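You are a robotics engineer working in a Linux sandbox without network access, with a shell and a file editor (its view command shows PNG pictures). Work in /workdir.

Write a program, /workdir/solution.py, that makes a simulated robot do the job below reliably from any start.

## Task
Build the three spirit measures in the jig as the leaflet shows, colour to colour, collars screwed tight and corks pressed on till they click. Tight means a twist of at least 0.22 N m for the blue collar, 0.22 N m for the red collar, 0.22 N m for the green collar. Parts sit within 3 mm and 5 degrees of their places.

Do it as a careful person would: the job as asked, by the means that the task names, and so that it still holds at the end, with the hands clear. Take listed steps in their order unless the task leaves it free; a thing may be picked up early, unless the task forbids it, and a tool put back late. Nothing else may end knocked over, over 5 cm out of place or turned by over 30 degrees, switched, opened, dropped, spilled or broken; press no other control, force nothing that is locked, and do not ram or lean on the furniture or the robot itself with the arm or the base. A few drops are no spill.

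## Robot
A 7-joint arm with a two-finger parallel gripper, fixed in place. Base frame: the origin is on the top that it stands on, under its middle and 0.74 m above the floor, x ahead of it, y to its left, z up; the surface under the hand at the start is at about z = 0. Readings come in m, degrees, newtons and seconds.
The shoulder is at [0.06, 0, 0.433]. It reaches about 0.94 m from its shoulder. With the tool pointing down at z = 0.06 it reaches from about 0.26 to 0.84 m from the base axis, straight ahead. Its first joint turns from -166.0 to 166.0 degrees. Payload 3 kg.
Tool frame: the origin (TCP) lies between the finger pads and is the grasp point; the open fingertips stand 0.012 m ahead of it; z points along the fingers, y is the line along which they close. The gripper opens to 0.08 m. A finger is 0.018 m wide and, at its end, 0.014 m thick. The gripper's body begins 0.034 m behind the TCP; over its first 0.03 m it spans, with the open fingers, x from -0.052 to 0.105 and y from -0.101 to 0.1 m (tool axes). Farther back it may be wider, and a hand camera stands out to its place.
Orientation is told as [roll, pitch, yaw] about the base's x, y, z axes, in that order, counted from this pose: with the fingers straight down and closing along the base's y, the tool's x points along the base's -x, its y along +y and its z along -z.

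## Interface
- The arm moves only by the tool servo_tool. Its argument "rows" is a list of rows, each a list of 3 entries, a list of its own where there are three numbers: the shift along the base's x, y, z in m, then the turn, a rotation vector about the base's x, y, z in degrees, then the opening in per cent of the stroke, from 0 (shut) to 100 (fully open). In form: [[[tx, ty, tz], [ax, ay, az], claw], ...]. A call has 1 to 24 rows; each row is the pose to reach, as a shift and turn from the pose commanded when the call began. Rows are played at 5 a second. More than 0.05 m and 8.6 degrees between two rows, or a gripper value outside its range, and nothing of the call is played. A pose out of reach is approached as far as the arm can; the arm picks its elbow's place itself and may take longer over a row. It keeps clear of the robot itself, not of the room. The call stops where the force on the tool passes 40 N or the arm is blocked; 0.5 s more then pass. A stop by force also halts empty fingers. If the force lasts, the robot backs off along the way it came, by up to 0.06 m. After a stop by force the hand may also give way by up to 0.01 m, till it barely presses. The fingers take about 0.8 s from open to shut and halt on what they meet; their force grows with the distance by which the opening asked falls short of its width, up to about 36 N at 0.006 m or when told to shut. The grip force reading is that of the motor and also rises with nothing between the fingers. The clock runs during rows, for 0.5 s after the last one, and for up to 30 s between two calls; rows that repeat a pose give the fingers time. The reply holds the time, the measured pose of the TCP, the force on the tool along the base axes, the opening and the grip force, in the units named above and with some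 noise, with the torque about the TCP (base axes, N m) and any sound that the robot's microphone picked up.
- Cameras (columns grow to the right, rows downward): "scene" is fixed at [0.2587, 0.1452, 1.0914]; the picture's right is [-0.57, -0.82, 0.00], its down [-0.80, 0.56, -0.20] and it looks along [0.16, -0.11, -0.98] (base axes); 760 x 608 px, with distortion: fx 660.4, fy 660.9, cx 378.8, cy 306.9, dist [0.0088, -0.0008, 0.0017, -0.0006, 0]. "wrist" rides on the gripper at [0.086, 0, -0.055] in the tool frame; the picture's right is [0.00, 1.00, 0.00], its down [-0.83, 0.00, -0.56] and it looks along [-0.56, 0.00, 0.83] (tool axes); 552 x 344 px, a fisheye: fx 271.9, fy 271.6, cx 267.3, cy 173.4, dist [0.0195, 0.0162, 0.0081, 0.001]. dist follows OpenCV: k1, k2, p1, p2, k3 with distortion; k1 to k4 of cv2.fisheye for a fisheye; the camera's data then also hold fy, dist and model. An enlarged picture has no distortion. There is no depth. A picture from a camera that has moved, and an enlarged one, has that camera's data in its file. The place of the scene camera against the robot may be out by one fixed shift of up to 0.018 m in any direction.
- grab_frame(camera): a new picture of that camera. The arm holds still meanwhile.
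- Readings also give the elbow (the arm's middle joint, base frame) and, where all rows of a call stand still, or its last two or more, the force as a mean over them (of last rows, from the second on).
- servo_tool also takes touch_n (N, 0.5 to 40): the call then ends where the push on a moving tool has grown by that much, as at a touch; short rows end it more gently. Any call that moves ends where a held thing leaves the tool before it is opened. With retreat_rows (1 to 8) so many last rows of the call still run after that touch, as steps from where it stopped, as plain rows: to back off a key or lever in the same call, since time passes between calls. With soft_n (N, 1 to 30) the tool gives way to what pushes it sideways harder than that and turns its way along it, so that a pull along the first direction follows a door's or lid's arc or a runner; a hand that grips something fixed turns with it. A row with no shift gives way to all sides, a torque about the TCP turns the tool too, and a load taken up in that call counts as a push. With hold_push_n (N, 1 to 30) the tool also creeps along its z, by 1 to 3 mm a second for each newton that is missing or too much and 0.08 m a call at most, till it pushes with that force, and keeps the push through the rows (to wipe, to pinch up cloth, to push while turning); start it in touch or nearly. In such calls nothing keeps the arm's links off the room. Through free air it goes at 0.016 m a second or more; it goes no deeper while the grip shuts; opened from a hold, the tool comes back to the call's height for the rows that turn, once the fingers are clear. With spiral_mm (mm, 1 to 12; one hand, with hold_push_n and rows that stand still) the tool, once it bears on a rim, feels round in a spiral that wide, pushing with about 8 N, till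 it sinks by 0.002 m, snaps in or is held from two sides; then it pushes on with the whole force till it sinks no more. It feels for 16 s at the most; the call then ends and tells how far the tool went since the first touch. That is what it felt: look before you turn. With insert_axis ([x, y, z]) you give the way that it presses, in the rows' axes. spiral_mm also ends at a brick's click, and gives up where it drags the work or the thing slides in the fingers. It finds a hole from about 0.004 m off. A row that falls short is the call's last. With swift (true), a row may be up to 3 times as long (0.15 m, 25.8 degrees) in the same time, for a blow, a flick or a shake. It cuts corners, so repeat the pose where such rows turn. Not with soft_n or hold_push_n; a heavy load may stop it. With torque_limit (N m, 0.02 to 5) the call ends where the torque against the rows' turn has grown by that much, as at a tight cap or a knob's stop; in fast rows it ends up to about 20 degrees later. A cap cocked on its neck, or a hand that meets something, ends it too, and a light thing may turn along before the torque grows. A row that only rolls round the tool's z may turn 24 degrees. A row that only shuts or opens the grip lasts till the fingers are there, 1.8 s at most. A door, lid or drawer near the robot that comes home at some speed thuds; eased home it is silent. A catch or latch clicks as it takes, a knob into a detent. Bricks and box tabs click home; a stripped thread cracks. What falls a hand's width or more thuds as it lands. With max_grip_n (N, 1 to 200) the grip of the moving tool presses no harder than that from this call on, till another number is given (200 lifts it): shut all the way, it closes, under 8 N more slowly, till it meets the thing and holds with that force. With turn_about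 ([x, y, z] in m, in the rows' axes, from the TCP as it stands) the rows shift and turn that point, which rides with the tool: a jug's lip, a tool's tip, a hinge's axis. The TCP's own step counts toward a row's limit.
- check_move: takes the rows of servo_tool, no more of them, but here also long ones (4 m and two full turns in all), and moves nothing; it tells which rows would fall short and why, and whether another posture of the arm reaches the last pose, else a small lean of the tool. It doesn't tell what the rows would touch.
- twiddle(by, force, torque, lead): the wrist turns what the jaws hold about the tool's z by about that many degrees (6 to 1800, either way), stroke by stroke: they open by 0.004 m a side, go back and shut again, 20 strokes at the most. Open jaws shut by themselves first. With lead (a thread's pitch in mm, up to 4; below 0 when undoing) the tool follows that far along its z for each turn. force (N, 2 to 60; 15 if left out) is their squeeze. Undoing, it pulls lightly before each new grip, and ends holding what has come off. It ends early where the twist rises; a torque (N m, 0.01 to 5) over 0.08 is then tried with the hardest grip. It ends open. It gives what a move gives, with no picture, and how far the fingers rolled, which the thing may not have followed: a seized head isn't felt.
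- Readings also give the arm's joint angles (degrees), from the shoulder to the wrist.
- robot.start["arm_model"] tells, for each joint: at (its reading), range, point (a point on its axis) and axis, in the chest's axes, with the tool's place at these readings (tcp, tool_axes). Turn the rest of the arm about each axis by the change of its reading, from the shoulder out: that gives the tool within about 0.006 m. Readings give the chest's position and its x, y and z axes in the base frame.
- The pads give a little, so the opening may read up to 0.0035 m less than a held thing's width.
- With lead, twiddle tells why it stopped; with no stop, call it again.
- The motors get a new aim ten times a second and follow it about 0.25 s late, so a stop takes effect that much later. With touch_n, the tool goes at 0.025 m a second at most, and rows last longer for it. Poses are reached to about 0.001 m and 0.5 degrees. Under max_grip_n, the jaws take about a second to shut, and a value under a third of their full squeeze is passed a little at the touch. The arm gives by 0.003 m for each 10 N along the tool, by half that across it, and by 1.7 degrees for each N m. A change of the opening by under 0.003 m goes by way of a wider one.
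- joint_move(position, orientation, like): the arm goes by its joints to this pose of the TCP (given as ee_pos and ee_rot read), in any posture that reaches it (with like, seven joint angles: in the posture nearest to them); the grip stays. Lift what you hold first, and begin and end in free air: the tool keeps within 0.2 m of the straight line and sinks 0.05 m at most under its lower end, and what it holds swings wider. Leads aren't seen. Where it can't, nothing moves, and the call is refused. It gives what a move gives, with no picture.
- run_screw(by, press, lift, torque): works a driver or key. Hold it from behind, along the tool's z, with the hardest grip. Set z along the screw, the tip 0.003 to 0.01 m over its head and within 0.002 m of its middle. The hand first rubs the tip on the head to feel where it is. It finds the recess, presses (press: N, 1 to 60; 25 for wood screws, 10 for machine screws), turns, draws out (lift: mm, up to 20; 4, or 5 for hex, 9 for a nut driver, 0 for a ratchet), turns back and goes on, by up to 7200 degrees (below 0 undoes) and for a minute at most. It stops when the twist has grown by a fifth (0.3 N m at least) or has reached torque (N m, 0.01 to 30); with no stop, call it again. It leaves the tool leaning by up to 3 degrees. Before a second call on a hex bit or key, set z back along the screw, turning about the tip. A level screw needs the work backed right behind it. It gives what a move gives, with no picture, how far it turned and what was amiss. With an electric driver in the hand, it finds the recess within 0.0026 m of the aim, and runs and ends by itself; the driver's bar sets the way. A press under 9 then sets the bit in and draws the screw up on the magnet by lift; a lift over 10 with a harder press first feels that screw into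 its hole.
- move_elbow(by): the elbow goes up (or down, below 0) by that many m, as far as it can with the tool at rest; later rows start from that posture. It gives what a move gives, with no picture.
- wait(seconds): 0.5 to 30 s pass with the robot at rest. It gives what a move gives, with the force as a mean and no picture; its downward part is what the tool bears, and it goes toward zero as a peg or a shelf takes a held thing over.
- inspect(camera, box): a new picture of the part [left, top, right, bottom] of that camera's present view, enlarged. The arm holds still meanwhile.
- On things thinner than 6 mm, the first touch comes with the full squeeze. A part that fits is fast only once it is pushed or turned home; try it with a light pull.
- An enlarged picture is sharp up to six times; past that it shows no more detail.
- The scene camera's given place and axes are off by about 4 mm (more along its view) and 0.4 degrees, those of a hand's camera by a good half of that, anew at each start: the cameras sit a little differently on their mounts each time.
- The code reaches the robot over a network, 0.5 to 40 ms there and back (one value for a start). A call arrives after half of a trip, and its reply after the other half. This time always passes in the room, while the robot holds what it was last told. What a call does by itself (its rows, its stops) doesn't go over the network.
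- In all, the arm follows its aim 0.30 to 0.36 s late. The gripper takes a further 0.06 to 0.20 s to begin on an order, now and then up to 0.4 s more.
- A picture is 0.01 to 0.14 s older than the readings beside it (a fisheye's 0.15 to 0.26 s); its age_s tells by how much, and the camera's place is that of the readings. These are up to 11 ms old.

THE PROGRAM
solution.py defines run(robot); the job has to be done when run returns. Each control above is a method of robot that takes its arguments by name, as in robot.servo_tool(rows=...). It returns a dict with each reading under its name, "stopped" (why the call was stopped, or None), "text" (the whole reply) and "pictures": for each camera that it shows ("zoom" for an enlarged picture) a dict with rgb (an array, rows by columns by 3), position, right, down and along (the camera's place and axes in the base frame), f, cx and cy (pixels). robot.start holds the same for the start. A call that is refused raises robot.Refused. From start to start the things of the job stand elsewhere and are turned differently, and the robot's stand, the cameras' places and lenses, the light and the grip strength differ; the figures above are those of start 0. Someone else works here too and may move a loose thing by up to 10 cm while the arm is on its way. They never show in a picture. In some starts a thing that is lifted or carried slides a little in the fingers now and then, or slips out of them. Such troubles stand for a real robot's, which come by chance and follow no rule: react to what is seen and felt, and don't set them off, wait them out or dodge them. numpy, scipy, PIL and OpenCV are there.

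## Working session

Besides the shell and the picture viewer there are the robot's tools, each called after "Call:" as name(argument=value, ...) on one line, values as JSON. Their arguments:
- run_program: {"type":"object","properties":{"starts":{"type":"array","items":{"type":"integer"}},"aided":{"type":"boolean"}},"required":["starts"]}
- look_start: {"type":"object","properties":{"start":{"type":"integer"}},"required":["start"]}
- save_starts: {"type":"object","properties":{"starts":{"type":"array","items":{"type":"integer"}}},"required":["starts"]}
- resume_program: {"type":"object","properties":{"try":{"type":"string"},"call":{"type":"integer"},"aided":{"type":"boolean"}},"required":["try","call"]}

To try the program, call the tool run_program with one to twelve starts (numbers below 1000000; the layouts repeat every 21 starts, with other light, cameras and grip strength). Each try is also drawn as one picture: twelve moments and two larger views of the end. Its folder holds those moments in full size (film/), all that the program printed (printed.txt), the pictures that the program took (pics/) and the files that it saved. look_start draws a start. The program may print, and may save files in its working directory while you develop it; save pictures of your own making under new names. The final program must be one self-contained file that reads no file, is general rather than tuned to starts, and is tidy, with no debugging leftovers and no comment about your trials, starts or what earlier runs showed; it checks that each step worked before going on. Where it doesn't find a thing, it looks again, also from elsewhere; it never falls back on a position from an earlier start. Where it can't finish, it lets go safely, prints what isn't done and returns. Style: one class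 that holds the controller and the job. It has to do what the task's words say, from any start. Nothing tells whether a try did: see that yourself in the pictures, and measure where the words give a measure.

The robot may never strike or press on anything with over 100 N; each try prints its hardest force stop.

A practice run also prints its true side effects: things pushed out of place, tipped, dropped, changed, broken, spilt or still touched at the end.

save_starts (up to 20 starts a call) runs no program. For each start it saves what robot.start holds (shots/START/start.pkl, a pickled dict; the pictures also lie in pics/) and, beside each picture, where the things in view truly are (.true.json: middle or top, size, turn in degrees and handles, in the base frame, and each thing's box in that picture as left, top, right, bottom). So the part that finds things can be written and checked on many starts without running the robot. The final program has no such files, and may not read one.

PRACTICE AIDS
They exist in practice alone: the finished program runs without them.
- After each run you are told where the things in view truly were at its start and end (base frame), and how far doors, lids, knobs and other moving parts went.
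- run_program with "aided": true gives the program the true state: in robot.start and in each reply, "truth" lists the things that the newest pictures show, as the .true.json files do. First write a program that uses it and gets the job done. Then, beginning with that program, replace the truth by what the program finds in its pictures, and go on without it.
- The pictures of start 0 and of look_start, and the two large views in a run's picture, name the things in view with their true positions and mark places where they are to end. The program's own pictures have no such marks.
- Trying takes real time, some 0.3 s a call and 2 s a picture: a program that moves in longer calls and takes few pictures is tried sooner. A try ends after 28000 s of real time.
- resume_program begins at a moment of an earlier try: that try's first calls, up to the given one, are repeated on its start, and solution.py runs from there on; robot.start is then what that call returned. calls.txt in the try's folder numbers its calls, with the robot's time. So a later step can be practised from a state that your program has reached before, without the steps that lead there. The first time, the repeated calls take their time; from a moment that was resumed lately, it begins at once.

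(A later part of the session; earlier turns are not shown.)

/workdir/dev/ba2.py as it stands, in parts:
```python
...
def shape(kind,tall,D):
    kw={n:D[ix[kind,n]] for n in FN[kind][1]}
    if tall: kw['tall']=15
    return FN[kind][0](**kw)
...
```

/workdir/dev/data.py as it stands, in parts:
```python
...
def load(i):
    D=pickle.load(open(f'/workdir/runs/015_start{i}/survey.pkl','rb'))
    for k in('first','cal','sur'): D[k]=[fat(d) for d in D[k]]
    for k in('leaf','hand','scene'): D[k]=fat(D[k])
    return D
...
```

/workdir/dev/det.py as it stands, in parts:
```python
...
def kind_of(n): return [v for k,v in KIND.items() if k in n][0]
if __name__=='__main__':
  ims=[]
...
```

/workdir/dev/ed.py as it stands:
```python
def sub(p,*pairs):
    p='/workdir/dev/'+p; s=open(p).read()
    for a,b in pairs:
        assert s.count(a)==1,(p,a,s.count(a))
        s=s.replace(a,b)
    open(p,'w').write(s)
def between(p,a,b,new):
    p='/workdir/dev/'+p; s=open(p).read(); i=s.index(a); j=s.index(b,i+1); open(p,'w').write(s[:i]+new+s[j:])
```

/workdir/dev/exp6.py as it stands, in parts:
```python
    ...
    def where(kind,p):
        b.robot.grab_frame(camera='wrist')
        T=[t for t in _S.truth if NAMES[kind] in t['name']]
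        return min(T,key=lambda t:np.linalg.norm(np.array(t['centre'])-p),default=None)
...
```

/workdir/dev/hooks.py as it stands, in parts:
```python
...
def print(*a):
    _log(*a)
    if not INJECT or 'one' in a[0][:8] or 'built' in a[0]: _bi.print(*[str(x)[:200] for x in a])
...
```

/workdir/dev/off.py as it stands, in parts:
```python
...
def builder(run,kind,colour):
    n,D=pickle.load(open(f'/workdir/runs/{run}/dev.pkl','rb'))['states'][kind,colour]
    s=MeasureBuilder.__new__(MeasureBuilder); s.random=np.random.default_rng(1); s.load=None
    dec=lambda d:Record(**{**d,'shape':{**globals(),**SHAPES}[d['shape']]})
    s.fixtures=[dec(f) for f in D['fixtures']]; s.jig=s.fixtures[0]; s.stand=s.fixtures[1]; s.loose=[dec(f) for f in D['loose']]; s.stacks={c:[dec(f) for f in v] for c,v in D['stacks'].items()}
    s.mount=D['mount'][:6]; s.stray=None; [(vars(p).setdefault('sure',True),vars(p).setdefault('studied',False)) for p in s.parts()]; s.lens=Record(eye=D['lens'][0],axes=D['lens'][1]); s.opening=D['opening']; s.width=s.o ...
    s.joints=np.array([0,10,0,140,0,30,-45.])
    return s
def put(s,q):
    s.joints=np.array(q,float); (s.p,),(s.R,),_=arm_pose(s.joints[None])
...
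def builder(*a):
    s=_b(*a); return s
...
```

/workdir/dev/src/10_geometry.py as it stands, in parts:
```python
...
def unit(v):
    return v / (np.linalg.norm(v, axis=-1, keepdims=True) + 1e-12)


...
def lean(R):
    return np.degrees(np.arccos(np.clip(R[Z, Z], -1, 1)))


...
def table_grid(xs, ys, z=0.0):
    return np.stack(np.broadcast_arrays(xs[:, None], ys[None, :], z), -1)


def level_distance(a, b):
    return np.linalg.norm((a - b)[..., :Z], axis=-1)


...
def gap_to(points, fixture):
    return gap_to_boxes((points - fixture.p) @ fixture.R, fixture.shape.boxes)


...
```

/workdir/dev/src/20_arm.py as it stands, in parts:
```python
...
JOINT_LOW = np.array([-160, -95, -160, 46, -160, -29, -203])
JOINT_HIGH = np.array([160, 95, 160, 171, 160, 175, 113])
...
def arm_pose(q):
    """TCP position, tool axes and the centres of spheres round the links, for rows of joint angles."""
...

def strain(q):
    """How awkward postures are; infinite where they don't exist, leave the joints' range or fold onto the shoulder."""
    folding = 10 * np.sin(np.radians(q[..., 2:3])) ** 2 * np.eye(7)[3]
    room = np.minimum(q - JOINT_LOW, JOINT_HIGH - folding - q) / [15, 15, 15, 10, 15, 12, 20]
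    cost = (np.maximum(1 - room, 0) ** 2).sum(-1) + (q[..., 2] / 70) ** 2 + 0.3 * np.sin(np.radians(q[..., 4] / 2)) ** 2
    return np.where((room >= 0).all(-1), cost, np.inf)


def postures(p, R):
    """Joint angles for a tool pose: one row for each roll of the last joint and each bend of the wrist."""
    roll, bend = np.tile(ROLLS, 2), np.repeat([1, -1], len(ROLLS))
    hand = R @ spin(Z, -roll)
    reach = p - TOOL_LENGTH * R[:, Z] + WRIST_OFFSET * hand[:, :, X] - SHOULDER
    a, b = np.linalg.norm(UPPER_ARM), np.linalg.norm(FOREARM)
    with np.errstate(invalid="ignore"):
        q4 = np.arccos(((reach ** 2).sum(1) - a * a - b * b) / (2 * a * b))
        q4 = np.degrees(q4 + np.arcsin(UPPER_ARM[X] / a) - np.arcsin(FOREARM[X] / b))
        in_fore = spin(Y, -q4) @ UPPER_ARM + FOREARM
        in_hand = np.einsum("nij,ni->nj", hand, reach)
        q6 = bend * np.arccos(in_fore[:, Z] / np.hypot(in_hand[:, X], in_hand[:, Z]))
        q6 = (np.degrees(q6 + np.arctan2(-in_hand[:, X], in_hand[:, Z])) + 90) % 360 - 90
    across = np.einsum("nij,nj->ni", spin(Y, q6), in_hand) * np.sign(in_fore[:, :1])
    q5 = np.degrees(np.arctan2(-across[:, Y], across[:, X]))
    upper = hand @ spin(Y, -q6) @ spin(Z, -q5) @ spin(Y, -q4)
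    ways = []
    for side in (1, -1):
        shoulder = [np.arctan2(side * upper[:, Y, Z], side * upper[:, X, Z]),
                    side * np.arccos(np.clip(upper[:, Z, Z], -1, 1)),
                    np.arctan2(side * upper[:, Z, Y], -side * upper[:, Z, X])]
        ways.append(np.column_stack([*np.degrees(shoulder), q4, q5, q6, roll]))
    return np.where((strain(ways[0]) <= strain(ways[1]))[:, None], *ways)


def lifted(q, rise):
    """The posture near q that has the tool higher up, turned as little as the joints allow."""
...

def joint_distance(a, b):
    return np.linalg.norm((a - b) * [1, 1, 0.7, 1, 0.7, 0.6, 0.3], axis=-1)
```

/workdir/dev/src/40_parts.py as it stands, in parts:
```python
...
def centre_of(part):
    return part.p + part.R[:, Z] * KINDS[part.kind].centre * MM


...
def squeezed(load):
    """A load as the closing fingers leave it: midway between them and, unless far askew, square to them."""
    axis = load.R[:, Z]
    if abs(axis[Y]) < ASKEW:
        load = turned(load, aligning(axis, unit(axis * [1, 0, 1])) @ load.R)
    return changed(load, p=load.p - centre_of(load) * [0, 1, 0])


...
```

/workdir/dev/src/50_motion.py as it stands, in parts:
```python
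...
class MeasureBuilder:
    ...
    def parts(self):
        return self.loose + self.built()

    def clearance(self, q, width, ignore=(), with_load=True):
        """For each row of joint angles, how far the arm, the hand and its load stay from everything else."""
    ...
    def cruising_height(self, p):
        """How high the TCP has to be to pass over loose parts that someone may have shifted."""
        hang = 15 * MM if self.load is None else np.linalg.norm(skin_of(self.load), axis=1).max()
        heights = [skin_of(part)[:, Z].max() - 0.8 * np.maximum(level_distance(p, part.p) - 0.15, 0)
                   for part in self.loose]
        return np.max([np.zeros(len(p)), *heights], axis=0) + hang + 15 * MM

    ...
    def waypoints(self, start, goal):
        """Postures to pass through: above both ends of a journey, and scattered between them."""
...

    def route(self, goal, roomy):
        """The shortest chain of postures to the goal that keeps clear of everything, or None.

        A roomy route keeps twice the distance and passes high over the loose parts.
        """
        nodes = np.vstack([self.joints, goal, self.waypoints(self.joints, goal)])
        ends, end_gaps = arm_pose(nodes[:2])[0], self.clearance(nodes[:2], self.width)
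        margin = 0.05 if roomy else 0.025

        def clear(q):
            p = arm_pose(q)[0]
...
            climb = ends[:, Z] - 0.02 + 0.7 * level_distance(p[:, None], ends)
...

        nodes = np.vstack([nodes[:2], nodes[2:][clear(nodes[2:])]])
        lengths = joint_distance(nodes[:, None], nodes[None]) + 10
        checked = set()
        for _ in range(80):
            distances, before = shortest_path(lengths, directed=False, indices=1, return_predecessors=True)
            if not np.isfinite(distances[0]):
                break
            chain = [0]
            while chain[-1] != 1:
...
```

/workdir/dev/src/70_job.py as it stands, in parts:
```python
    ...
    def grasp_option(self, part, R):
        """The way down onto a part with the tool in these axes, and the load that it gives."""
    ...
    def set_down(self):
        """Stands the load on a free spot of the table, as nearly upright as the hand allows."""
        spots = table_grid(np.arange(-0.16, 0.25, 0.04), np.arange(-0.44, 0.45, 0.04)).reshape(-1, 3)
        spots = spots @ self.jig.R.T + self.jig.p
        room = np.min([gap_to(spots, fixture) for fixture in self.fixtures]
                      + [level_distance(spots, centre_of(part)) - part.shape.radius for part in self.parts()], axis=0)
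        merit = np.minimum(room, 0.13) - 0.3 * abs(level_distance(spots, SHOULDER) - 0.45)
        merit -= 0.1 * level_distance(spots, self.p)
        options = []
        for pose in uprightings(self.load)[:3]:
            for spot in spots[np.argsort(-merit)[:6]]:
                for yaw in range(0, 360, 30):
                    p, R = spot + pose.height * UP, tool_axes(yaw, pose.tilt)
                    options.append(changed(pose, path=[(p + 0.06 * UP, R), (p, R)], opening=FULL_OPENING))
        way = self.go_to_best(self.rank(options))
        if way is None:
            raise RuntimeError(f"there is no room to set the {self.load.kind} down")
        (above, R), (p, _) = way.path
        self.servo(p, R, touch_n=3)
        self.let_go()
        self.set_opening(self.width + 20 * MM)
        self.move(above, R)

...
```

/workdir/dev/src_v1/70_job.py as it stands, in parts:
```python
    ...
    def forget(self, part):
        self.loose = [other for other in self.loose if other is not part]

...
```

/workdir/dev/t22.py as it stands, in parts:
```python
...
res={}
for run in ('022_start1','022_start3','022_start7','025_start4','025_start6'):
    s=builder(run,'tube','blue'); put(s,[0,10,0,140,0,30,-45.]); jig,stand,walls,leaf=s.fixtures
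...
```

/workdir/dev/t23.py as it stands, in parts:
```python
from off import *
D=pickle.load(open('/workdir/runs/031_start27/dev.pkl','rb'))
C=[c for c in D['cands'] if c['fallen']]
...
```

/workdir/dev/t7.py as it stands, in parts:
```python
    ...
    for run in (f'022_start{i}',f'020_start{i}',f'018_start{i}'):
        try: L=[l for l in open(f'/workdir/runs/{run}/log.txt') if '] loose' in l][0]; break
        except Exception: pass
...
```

```bash
cd /workdir/dev; cp -r src src_v2a; python - <<'E'
from ed import *
between('src/20_arm.py','def joint_distance(a, b):','    return np.linalg.norm((a - b)','''def gliding(start, goal, track):
    """Postures from start to goal that lead the TCP along a track; the tool takes its last lean early and keeps it."""
    ups = arm_pose(np.array([start, goal]))[1][:, Z]
    ups = unit(ups[0] + np.minimum(np.linspace(0, 4, len(track)), 1)[:, None] * (ups[1] - ups[0]))

    def chain(inner):
        return np.vstack([start, inner.reshape(-1, 7), goal])

    def misfit(inner):
        q = chain(inner)
        p, R, _ = arm_pose(q)
        strides = np.diff(q, axis=0, prepend=q[:1]) * JOINT_WEIGHTS
        return np.hstack([(p - track) / 0.015, (R[:, Z] - ups) / 0.03, strides / 8, 3 * cramp(q)]).ravel()

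    involved = np.eye(len(track), len(track) - 2, -1) + np.eye(len(track), len(track) - 2, -2)
    inner = least_squares(misfit, np.linspace(start, goal, len(track))[1:-1].ravel(), ftol=0.003, max_nfev=60,
                          jac_sparsity=np.kron(involved, np.ones((20, 7))))
    return chain(inner.x)


def joint_distance(a, b):
''')
sub('src/20_arm.py',('(a - b) * [1, 1, 0.7, 1, 0.7, 0.6, 0.3], axis','(a - b) * JOINT_WEIGHTS, axis'),
('ROLLS =','JOINT_WEIGHTS = np.array([1, 1, 0.7, 1, 0.7, 0.6, 0.3])\nROLLS ='))
between('src/20_arm.py','def strain(q):','def postures(','''def cramp(q):
    """How near each joint is to its end: 0 well away from it, over 1 past it or with the arm folded onto the shoulder."""
    folding = 10 * np.sin(np.radians(q[..., 2:3])) ** 2 * np.eye(7)[3]
    room = np.minimum(q - JOINT_LOW, JOINT_HIGH - folding - q) / [15, 15, 15, 10, 15, 12, 20]
    return np.maximum(1 - room, 0)


def strain(q):
    """How awkward postures are; infinite where they don't exist or leave the joints' range."""
    cost = (cramp(q) ** 2).sum(-1) + (q[..., 2] / 70) ** 2 + 0.3 * np.sin(np.radians(q[..., 4] / 2)) ** 2
    return np.where((cramp(q) <= 1).all(-1), cost, np.inf)


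''')
between('src/50_motion.py','    def route(self, goal, roomy):','        nodes = np.vstack([nodes[:2], nodes[2:][clear','''    def passable(self, goal, roomy):
        """A test of postures on the way to a goal; if roomy, it asks twice the distance and more height over loose parts."""
        q = np.array([self.joints, goal])
        ends, end_gaps, margin = arm_pose(q)[0], self.clearance(q, self.width), 0.05 if roomy else 0.025

        def clear(q):
            p = arm_pose(q)[0]
            needed = np.minimum(0.6 * end_gaps, end_gaps - MM) + 3 * margin * np.linalg.norm(p[:, None] - ends, axis=-1)
            climb = ends[:, Z] - 0.02 + 0.7 * level_distance(p[:, None], ends)
            high = p[:, Z] >= np.minimum(climb.min(axis=1), self.cruising_height(p)) * roomy
            return high & (self.clearance(q, self.width) >= np.minimum(needed.min(axis=1), margin))

        return clear

    def table_spots(self):
        spots = table_grid(np.arange(-0.16, 0.25, 0.04), np.arange(-0.44, 0.45, 0.04)).reshape(-1, 3)
        return spots @ self.jig.R.T + self.jig.p

    def room_at(self, spots):
        """How far spots on the table are from the parts and from all that stands or hangs over it."""
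        gaps = [gap_to(spots + height * UP, fixture) for fixture in self.fixtures for height in (0, 0.08)]
        gaps += [level_distance(spots, centre_of(part)) - part.shape.radius for part in self.parts()]
        return np.min(gaps, axis=0)

    def lane(self, end):
        """A short track on the table, with one bend, that keeps to where it is bare."""
        bends = np.vstack([self.table_spots(), (self.p + end) / 2])
        legs = [np.linspace(self.p, bends, 12, axis=1, endpoint=False), np.linspace(bends, end, 12, axis=1)]
        lanes = np.concatenate(legs, axis=1) * [1, 1, 0]
        risk = 1 + 4 * np.clip(1 - self.room_at(lanes[:, 1:]) / 0.05, 0, 2)
        return lanes[(risk * level_distance(lanes[:, 1:], lanes[:, :-1])).sum(axis=1).argmin()]

    def carrying_route(self, goal):
        """Postures that take the load along a lane, low and level, so that it lands softly should it slip; or None."""
        end, clear = arm_pose(goal[None])[0][0], self.passable(goal, roomy=False)
        lane = self.lane(end)
        run = np.r_[0, np.cumsum(level_distance(lane[1:], lane[:-1]) + 1e-6)]
        steps = np.linspace(0, run[-1], int(max(run[-1] / 0.04, joint_distance(self.joints, goal) / 10)) + 3)
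        track = np.column_stack([np.interp(steps, run, lane[:, i]) for i in (X, Y, Z)])
        for plateau, extra in ((0.05, 0), (0.13, 0), (0.25, 0), (0.25, 0.06)):
            ramps = [p[Z] + extra - 0.8 * np.maximum(level_distance(track, p) - plateau, 0) for p in (self.p, end)]
            track[:, Z] = np.max([*ramps, self.cruising_height(track)], axis=0)
            chain = gliding(self.joints, goal, track)
            if cramp(chain[1:]).max() <= 1 and clear(np.vstack(np.linspace(chain[:-1], chain[1:], 3, False))).all():
                return chain
        return None

    def route(self, goal, roomy):
        """The shortest chain of postures to the goal that keeps clear of everything, or None."""
        nodes, clear = np.vstack([self.joints, goal, self.waypoints(self.joints, goal)]), self.passable(goal, roomy)
''')
sub('src/70_job.py',('''        spots = table_grid(np.arange(-0.16, 0.25, 0.04), np.arange(-0.44, 0.45, 0.04)).reshape(-1, 3)
        spots = spots @ self.jig.R.T + self.jig.p
        room = np.min([gap_to(spots, fixture) for fixture in self.fixtures]
                      + [level_distance(spots, centre_of(part)) - part.shape.radius for part in self.parts()], axis=0)
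        merit = np.minimum(room, 0.13) -''','''        spots = self.table_spots()
        merit = np.minimum(self.room_at(spots), 0.13) -'''))
E
cat > t25.py <<'E'
from off import *
import re
cases=[]
for run in ('031_start25','031_start26','031_start27','031_start30','022_start1','022_start3','022_start7','025_start8'):
    step=None
    for l in open(f'/workdir/runs/{run}/log.txt'):
        m=re.search(r'===== (\w+) (\w+)',l)
        if m: step=(m[2],m[1]); qs={}
        m=re.search(r'way (fetch|deliver) \d+ cost.*\[(.*)\]',l)
        if m and step:
            qs.setdefault(m[1],np.array(m[2].split(),float))
            if m[1]=='deliver':
                if 'fetch' in qs: cases.append((run,step,qs['fetch'],qs['deliver']))
                step=None
def setup(run,step,qa,qb):
    s=builder(run,*step); put(s,qa)
    part=min((p for p in s.loose if p.kind==step[0]),key=lambda p:level_distance(p.p,s.p))
    if level_distance(part.p,s.p)>0.02: return None
    s.forget(part); s.load=squeezed(s.grasp_option(part,s.R).load); s.width=KINDS[step[0]].width*MM
    if step[0]=='body': qb=lifted(qb,0.015)
    return s,qb
if __name__=='__main__':
  k=int(sys.argv[1]); n=[0]
  g0=gliding
  def gliding(*a): n[0]+=1; return g0(*a)
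  for i,(run,step,qa,qb) in list(enumerate(cases))[k::2]:
    r=setup(run,step,qa,qb)
    if r is None: continue
    s,qb=r; n[0]=0; t=time.time(); c=s.carrying_route(qb); t=time.time()-t
    if c is None: print(i,run[4:],*step,'NONE',qa,qb.round(),'%.1fs'%t,flush=True); continue
    q=np.vstack(np.linspace(c[:-1],c[1:],3,False)); p,R,_=arm_pose(q); tilt=np.array([lean(r@s.load.R) for r in R])
    print(i,run[4:],*step,'tries',n[0],'n',len(c),'tilt %.1f'%tilt.max(),'zmax %.2f zmed %.2f'%(p[:,2].max(),np.median(p[:,2])),'stride %.0f'%joint_distance(c[1:],c[:-1]).max(),'bare %.2f'%(s.room_at(p*[1,1,0])>0.02).mean(),'%.1fs'%t,flush=True)
E
python t25.py 0 > /tmp/a0.txt 2>&1 & python t25.py 1 > /tmp/a1.txt 2>&1; wait; cat /tmp/a0.txt /tmp/a1.txt | sort -n > /tmp/a.txt; wc -l /tmp/a.txt; grep -c NONE /tmp/a.txt; head -40 /tmp/a.txt; grep NONE /tmp/a.txt
```

```text
139 /tmp/a.txt
42
0 start25 body blue NONE [ 87.   8.  10. 152.  -4.  20.  -8.] [ 114.    9.  -68.  157. -157.  -23.  -36.] 1.7s
1 start25 body red NONE [ 83.  29.  -3. 114.   2.  37. -65.] [ 106.    9.  -85.  156. -156.  -27.  -43.] 1.9s
2 start25 body green NONE [110.  18.   2. 136.  25.  68.  16.] [ 26.   8. -20. 148.  11.  69.   2.] 0.9s
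3 start25 seal blue NONE [ 52.  30.   0. 150.   3.   0.  25.] [  3.  10.  61. 158. 152. -19.  85.] 0.8s
4 start25 seal red tries 0 n 13 tilt 1.4 zmax 0.21 zmed 0.15 stride 9 bare 0.81 0.3s
5 start25 seal green tries 0 n 18 tilt 0.9 zmax 0.20 zmed 0.17 stride 10 bare 0.84 0.7s
6 start25 plunger blue tries 0 n 14 tilt 1.7 zmax 0.20 zmed 0.19 stride 24 bare 0.74 0.3s
7 start25 plunger red tries 0 n 12 tilt 0.9 zmax 0.22 zmed 0.12 stride 11 bare 0.85 0.1s
8 start25 plunger green tries 0 n 19 tilt 5.9 zmax 0.20 zmed 0.18 stride 26 bare 0.89 0.9s
9 start25 tube blue tries 0 n 10 tilt 0.9 zmax 0.22 zmed 0.17 stride 10 bare 0.70 0.1s
10 start25 tube red tries 0 n 11 tilt 8.4 zmax 0.29 zmed 0.27 stride 44 bare 0.67 0.8s
11 start25 tube green tries 0 n 10 tilt 8.8 zmax 0.28 zmed 0.25 stride 45 bare 0.70 0.7s
12 start25 spacer red NONE [  -7.   24.  -16.  163. -106.    5.   43.] [  27.    0.  -19.  161. -146.  -22. -119.] 0.6s
13 start25 collar blue NONE [ -26.   32.   -8.  146. -124.   -5. -119.] [ 103.   10.  -57.  157. -153.  -19. -164.] 0.9s
14 start25 collar red NONE [ -6.  39.  -1. 124.   2.  17. -92.] [-36.  10.  75. 157. 153. -23. -71.] 1.6s
15 start25 collar green tries 0 n 15 tilt 11.8 zmax 0.25 zmed 0.22 stride 50 bare 0.67 1.0s
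16 start25 cork blue NONE [  7.  42.   0. 115.   0.  23. -95.] [-11.  10.  75. 158. 152. -22.   4.] 1.2s
17 start25 cork red tries 0 n 18 tilt 1.5 zmax 0.22 zmed 0.09 stride 12 bare 0.88 0.2s
18 start25 cork green tries 0 n 14 tilt 20.0 zmax 0.27 zmed 0.23 stride 76 bare 0.54 1.1s
20 start26 body red NONE [  3.  46.  -1.  83.   1.  51. -23.] [ -50.   15.   55.  144.  154.  -29. -171.] 1.0s
21 start26 body green NONE [   7.   29.    7.  117.   -6.   35. -185.] [ -70.   10.   60.  153.  156.  -23. -157.] 1.9s
22 start26 seal blue tries 0 n 8 tilt 0.6 zmax 0.19 zmed 0.19 stride 15 bare 0.71 0.2s
23 start26 seal red tries 0 n 14 tilt 0.5 zmax 0.21 zmed 0.08 stride 10 bare 0.79 0.1s
24 start26 seal green tries 0 n 17 tilt 0.9 zmax 0.25 zmed 0.23 stride 13 bare 0.75 0.6s
25 start26 plunger blue tries 0 n 8 tilt 1.2 zmax 0.21 zmed 0.20 stride 22 bare 0.29 0.1s
26 start26 plunger red tries 0 n 13 tilt 0.4 zmax 0.22 zmed 0.09 stride 12 bare 0.78 0.1s
27 start26 plunger green NONE [ 18.  37.   3. 124.  -5.  18.   1.] [  40.   12.  -67.  154. -151.  -24.   31.] 1.3s
28 start26 tube blue tries 0 n 15 tilt 22.6 zmax 0.23 zmed 0.22 stride 17 bare 0.62 0.5s
29 start26 tube red tries 0 n 10 tilt 1.7 zmax 0.24 zmed 0.15 stride 8 bare 0.74 0.1s
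30 start26 tube green tries 0 n 14 tilt 1.1 zmax 0.22 zmed 0.11 stride 13 bare 0.79 0.3s
31 start26 spacer red tries 0 n 7 tilt 2.4 zmax 0.22 zmed 0.21 stride 31 bare 0.39 0.2s
32 start26 collar blue tries 0 n 17 tilt 2.6 zmax 0.20 zmed 0.19 stride 18 bare 0.90 0.8s
33 start26 collar red NONE [  -7.   30.   14.  157. -131.    9.  -68.] [  39.   17.  -49.  143. -152.  -28.  -59.] 0.6s
34 start26 collar green tries 0 n 13 tilt 8.5 zmax 0.21 zmed 0.19 stride 44 bare 0.72 1.0s
35 start26 cork blue tries 0 n 11 tilt 1.2 zmax 0.20 zmed 0.19 stride 12 bare 0.77 0.2s
36 start26 cork red NONE [-40.  30.  -5. 143.  20.   7.  91.] [-40.  14.  44. 143. 160. -29.  76.] 1.2s
37 start26 cork green NONE [ -7.  33.  -8. 137.  22.  11.  31.] [-74.  12.  65. 154. 151. -23.  22.] 1.0s
39 start27 body red NONE [ 48.  29.   3. 113.  -2.  38.  22.] [  -9.   14.   61.  146.  154.  -29. -159.] 1.4s
40 start27 body green NONE [  85.   -2.    7.  168.    1.   15. -113.] [  85.    9.  -66.  156. -156.  -23.  -48.] 1.2s
41 start27 seal blue tries 0 n 7 tilt 0.4 zmax 0.19 zmed 0.19 stride 16 bare 0.61 0.2s
0 start25 body blue NONE [ 87.   8.  10. 152.  -4.  20.  -8.] [ 114.    9.  -68.  157. -157.  -23.  -36.] 1.7s
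1 start25 body red NONE [ 83.  29.  -3. 114.   2.  37. -65.] [ 106.    9.  -85.  156. -156.  -27.  -43.] 1.9s
2 start25 body green NONE [110.  18.   2. 136.  25.  68.  16.] [ 26.   8. -20. 148.  11.  69.   2.] 0.9s
3 start25 seal blue NONE [ 52.  30.   0. 150.   3.   0.  25.] [  3.  10.  61. 158. 152. -19.  85.] 0.8s
12 start25 spacer red NONE [  -7.   24.  -16.  163. -106.    5.   43.] [  27.    0.  -19.  161. -146.  -22. -119.] 0.6s
13 start25 collar blue NONE [ -26.   32.   -8.  146. -124.   -5. -119.] [ 103.   10.  -57.  157. -153.  -19. -164.] 0.9s
14 start25 collar red NONE [ -6.  39.  -1. 124.   2.  17. -92.] [-36.  10.  75. 157. 153. -23. -71.] 1.6s
16 start25 cork blue NONE [  7.  42.   0. 115.   0.  23. -95.] [-11.  10.  75. 158. 152. -22.   4.] 1.2s
20 start26 body red NONE [  3.  46.  -1.  83.   1.  51. -23.] [ -50.   15.   55.  144.  154.  -29. -171.] 1.0s
21 start26 body green NONE [   7.   29.    7.  117.   -6.   35. -185.] [ -70.   10.   60.  153.  156.  -23. -157.] 1.9s
27 start26 plunger green NONE [ 18.  37.   3. 124.  -5.  18.   1.] [  40.   12.  -67.  154. -151.  -24.   31.] 1.3s
33 start26 collar red NONE [  -7.   30.   14.  157. -131.    9.  -68.] [  39.   17.  -49.  143. -152.  -28.  -59.] 0.6s
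36 start26 cork red NONE [-40.  30.  -5. 143.  20.   7.  91.] [-40.  14.  44. 143. 160. -29.  76.] 1.2s
37 start26 cork green NONE [ -7.  33.  -8. 137.  22.  11.  31.] [-74.  12.  65. 154. 151. -23.  22.] 1.0s
39 start27 body red NONE [ 48.  29.   3. 113.  -2.  38.  22.] [  -9.   14.   61.  146.  154.  -29. -159.] 1.4s
40 start27 body green NONE [  85.   -2.    7.  168.    1.   15. -113.] [  85.    9.  -66.  156. -156.  -23.  -48.] 1.2s
46 start27 tube blue NONE [  -6.   23.  -11.  155. -119.   -5.   25.] [ 54.  -6.   1. 164.   0.  22.  -5.] 0.9s
50 start27 collar red NONE [-35.  28.  -2. 163.  -4. -11. -80.] [ -3.  16.  55. 147. 150. -27. -41.] 1.1s
52 start27 cork red NONE [ 16.  28.  -2. 148.  14.   3.  -5.] [ -9.  15.  61. 147. 151. -29. -83.] 1.1s
53 start30 body red NONE [  60.   63.    4.   56.   -5.   50. -176.] [ 64.   7.   0. 146. -26.  29. -69.] 0.5s
63 start30 collar blue NONE [ 30.  30.  -8. 153. 124.   5.  19.] [ 71.  22.  -3. 130.   2.  28.  16.] 1.4s
69 start1 body green NONE [ 70.  19.  -3. 134.   2.  27.  16.] [   9.   17.   44.  146.  150.  -25. -161.] 3.3s
77 start1 tube red NONE [ 32.  20.  -7. 163. 143.   4.  52.] [ 56.  -8.   0. 163.   0.  25.  16.] 0.9s
78 start1 tube green NONE [  3.  29.  -3. 134.  37.  22.  46.] [ 49. -13.  -4. 167.  -3.  38.  -2.] 0.4s
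80 start1 collar blue NONE [ 15.  29. -15. 159. 135.  10.   7.] [ 62.  11.   1. 148.   0.  22.  13.] 1.1s
82 start1 collar green NONE [  13.   28.    8.  164.   18.  -12. -137.] [   7.   17.   46.  146.  149.  -25. -140.] 1.1s
85 start1 cork green NONE [   0.   28.   -2.  149.   16.    3. -167.] [   0.   17.   53.  146.  150.  -27. -131.] 0.9s
88 start3 body green NONE [  9.  35.  -3. 105.   3.  40.   4.] [ -44.   15.   43.  149.  152.  -23. -152.] 1.6s
94 start3 plunger green NONE [ 31.  35.   3. 129.  -6.  15.  19.] [  39.   15.  -57.  149. -150.  -26.   61.] 0.8s
96 start3 tube red NONE [-57.  24.  17. 154. 114.  -7.  25.] [   0.   17.  -12.  134.   30.   84. -167.] 0.9s
97 start3 tube green NONE [ -43.   28.  -15.  154.   33.   -7. -149.] [ -4. -15.  -4. 170.  -6.  37.  -8.] 0.8s
100 start3 collar red NONE [ -59.   30.    7.  153. -122.    4. -140.] [   3.   -4.    2.  167.    0.   17. -161.] 0.7s
107 start7 body green NONE [ -14.   10.   -2.  148.    1.   21. -167.] [  15.   10.  -53.  156. -154.  -20.  -69.] 1.6s
113 start7 plunger green NONE [-5. 59.  4. 80. -5. 42. 91.] [  36.   11.  -75.  157. -152.  -23.   61.] 1.2s
114 start7 tube blue NONE [ -15.   20.   10.  166. -148.    6.  -38.] [  5.  -9.  -2. 168.  -1.  21. -11.] 0.8s
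119 start7 collar red NONE [-44.  29.  -9. 157. 142.   7.  76.] [-59.  14.  57. 149. 151. -26.  79.] 0.7s
122 start7 cork red NONE [-51.  32.  -5. 139.  15.  10.  70.] [-68.  14.  67. 150. 152. -28.  79.] 1.2s
123 start7 cork green NONE [-26.  28.  -4. 149.  30.   4.  31.] [-94.  11.  73. 157. 152. -22.  91.] 1.2s
132 start8 plunger green NONE [ 73.  28.   2. 149. -16.   3. -41.] [  89.   16.  -52.  146. -151.  -27.  -38.] 0.8s
135 start8 tube green NONE [ 15.  31.  -7. 131.  46.  22.  55.] [  19.   15.    9.  141.   23.   79. -167.] 0.7s
136 start8 spacer red NONE [ -35.   28.   10.  150.  111.   -5. -161.] [  52.   -4.    4.  163.    1.   20. -185.] 0.9s
141 start8 cork green NONE [ 61.  34. -12. 134.  30.  14.  94.] [  12.   11.   13.  151.   35.   64. -164.] 0.7s
```

```bash
cd /workdir/dev; ls; wc -l src/*; cat src/20_arm*
```

```text
ba.py
ba2.py
base0.py
base1.py
base2.py
build.py
cal.pkl
data.py
det.py
det2.py
det3.py
ed.py
exp1.py
exp2.py
exp3.py
exp4.py
exp5.py
exp6.py
exp_still.py
exp_survey.py
hooks.py
jigba.py
jigs.pkl
kin.py
kin_body.py
leaf.py
lg.sh
mo.py
off.py
prof.py
rows.pkl
run1.py
spy.py
src
src_v1
src_v2a
t1.py
t10.py
t11.py
t12.py
t13.py
t14.py
t15.py
t16.py
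t17.py
t18.py
t19.py
t2.py
t20.py
t21.py
t22.py
t23.py
t24.py
t25.py
t3.py
t4.py
t5.py
t6.py
t7.py
t8.py
t9.py
util.py
vis0.py
  230 src/10_geometry.py
   99 src/20_arm.py
  240 src/30_vision.py
  204 src/40_parts.py
   16 src/45_consts.py
  236 src/50_motion.py
  190 src/60_looking.py
  387 src/70_job.py
 1602 total
# ---------------------------------------------------------------- the arm

SHOULDER = np.array([0.06, 0.0, 0.433])
UPPER_ARM = np.array([0.0825, 0.0, 0.316])
FOREARM = np.array([-0.0825, 0.0, 0.384])
WRIST_OFFSET, TOOL_LENGTH = 0.088, 0.207
JOINT_LOW = np.array([-160, -95, -160, 46, -160, -29, -203])
JOINT_HIGH = np.array([160, 95, 160, 171, 160, 175, 113])
JOINT_WEIGHTS = np.array([1, 1, 0.7, 1, 0.7, 0.6, 0.3])
ROLLS = np.arange(JOINT_LOW[6], JOINT_HIGH[6], 3.0)
LINK_RADII = np.array([0.085, 0.07, 0.07, 0.07, 0.065, 0.065, 0.06])


def arm_pose(q):
    """TCP position, tool axes and the centres of spheres round the links, for rows of joint angles."""
    upper = spin(Z, q[:, 0]) @ spin(Y, q[:, 1]) @ spin(Z, q[:, 2])
    fore = upper @ spin(Y, q[:, 3])
    hand = fore @ spin(Z, q[:, 4]) @ spin(Y, q[:, 5])
    elbow = SHOULDER + upper @ UPPER_ARM
    wrist = elbow + fore @ FOREARM
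    flange = wrist - WRIST_OFFSET * hand[:, :, X]
    links = [elbow + share * (wrist - elbow) for share in (0, 0.3, 0.55, 0.8)]
    links += [wrist + 0.06 * hand[:, :, Y], wrist - 0.06 * hand[:, :, Y], flange]
    return flange + TOOL_LENGTH * hand[:, :, Z], hand @ spin(Z, q[:, 6]), np.stack(links, 1)


def cramp(q):
    """How near each joint is to its end: 0 well away from it, over 1 past it or with the arm folded onto the shoulder."""
    folding = 10 * np.sin(np.radians(q[..., 2:3])) ** 2 * np.eye(7)[3]
    room = np.minimum(q - JOINT_LOW, JOINT_HIGH - folding - q) / [15, 15, 15, 10, 15, 12, 20]
    return np.maximum(1 - room, 0)


def strain(q):
    """How awkward postures are; infinite where they don't exist or leave the joints' range."""
    cost = (cramp(q) ** 2).sum(-1) + (q[..., 2] / 70) ** 2 + 0.3 * np.sin(np.radians(q[..., 4] / 2)) ** 2
    return np.where((cramp(q) <= 1).all(-1), cost, np.inf)


def postures(p, R):
    """Joint angles for a tool pose: one row for each roll of the last joint and each bend of the wrist."""
    roll, bend = np.tile(ROLLS, 2), np.repeat([1, -1], len(ROLLS))
    hand = R @ spin(Z, -roll)
    reach = p - TOOL_LENGTH * R[:, Z] + WRIST_OFFSET * hand[:, :, X] - SHOULDER
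    a, b = np.linalg.norm(UPPER_ARM), np.linalg.norm(FOREARM)
    with np.errstate(invalid="ignore"):
        q4 = np.arccos(((reach ** 2).sum(1) - a * a - b * b) / (2 * a * b))
        q4 = np.degrees(q4 + np.arcsin(UPPER_ARM[X] / a) - np.arcsin(FOREARM[X] / b))
        in_fore = spin(Y, -q4) @ UPPER_ARM + FOREARM
        in_hand = np.einsum("nij,ni->nj", hand, reach)
        q6 = bend * np.arccos(in_fore[:, Z] / np.hypot(in_hand[:, X], in_hand[:, Z]))
        q6 = (np.degrees(q6 + np.arctan2(-in_hand[:, X], in_hand[:, Z])) + 90) % 360 - 90
    across = np.einsum("nij,nj->ni", spin(Y, q6), in_hand) * np.sign(in_fore[:, :1])
    q5 = np.degrees(np.arctan2(-across[:, Y], across[:, X]))
    upper = hand @ spin(Y, -q6) @ spin(Z, -q5) @ spin(Y, -q4)
    ways = []
    for side in (1, -1):
        shoulder = [np.arctan2(side * upper[:, Y, Z], side * upper[:, X, Z]),
                    side * np.arccos(np.clip(upper[:, Z, Z], -1, 1)),
                    np.arctan2(side * upper[:, Z, Y], -side * upper[:, Z, X])]
        ways.append(np.column_stack([*np.degrees(shoulder), q4, q5, q6, roll]))
    return np.where((strain(ways[0]) <= strain(ways[1]))[:, None], *ways)


def lifted(q, rise):
    """The posture near q that has the tool higher up, turned as little as the joints allow."""
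    (p,), (R,), _ = arm_pose(q[None])

    def misfit(trial):
        (there,), (axes,), _ = arm_pose(trial[None])
        return np.r_[(there - p - rise * UP) / 0.01, turn_between(R, axes) / 5, (trial - q) / 30]

    return least_squares(misfit, np.clip(q, JOINT_LOW, JOINT_HIGH), bounds=(JOINT_LOW, JOINT_HIGH), ftol=0.01).x


def gliding(start, goal, track):
    """Postures from start to goal that lead the TCP along a track; the tool takes its last lean early and keeps it."""
    ups = arm_pose(np.array([start, goal]))[1][:, Z]
    ups = unit(ups[0] + np.minimum(np.linspace(0, 4, len(track)), 1)[:, None] * (ups[1] - ups[0]))

    def chain(inner):
        return np.vstack([start, inner.reshape(-1, 7), goal])

    def misfit(inner):
        q = chain(inner)
        p, R, _ = arm_pose(q)
        strides = np.diff(q, axis=0, prepend=q[:1]) * JOINT_WEIGHTS
        return np.hstack([(p - track) / 0.015, (R[:, Z] - ups) / 0.03, strides / 8, 3 * cramp(q)]).ravel()

    involved = np.eye(len(track), len(track) - 2, -1) + np.eye(len(track), len(track) - 2, -2)
    inner = least_squares(misfit, np.linspace(start, goal, len(track))[1:-1].ravel(), ftol=0.003, max_nfev=60,
                          jac_sparsity=np.kron(involved, np.ones((20, 7))))
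    return chain(inner.x)


def joint_distance(a, b):
    return np.linalg.norm((a - b) * JOINT_WEIGHTS, axis=-1)
```

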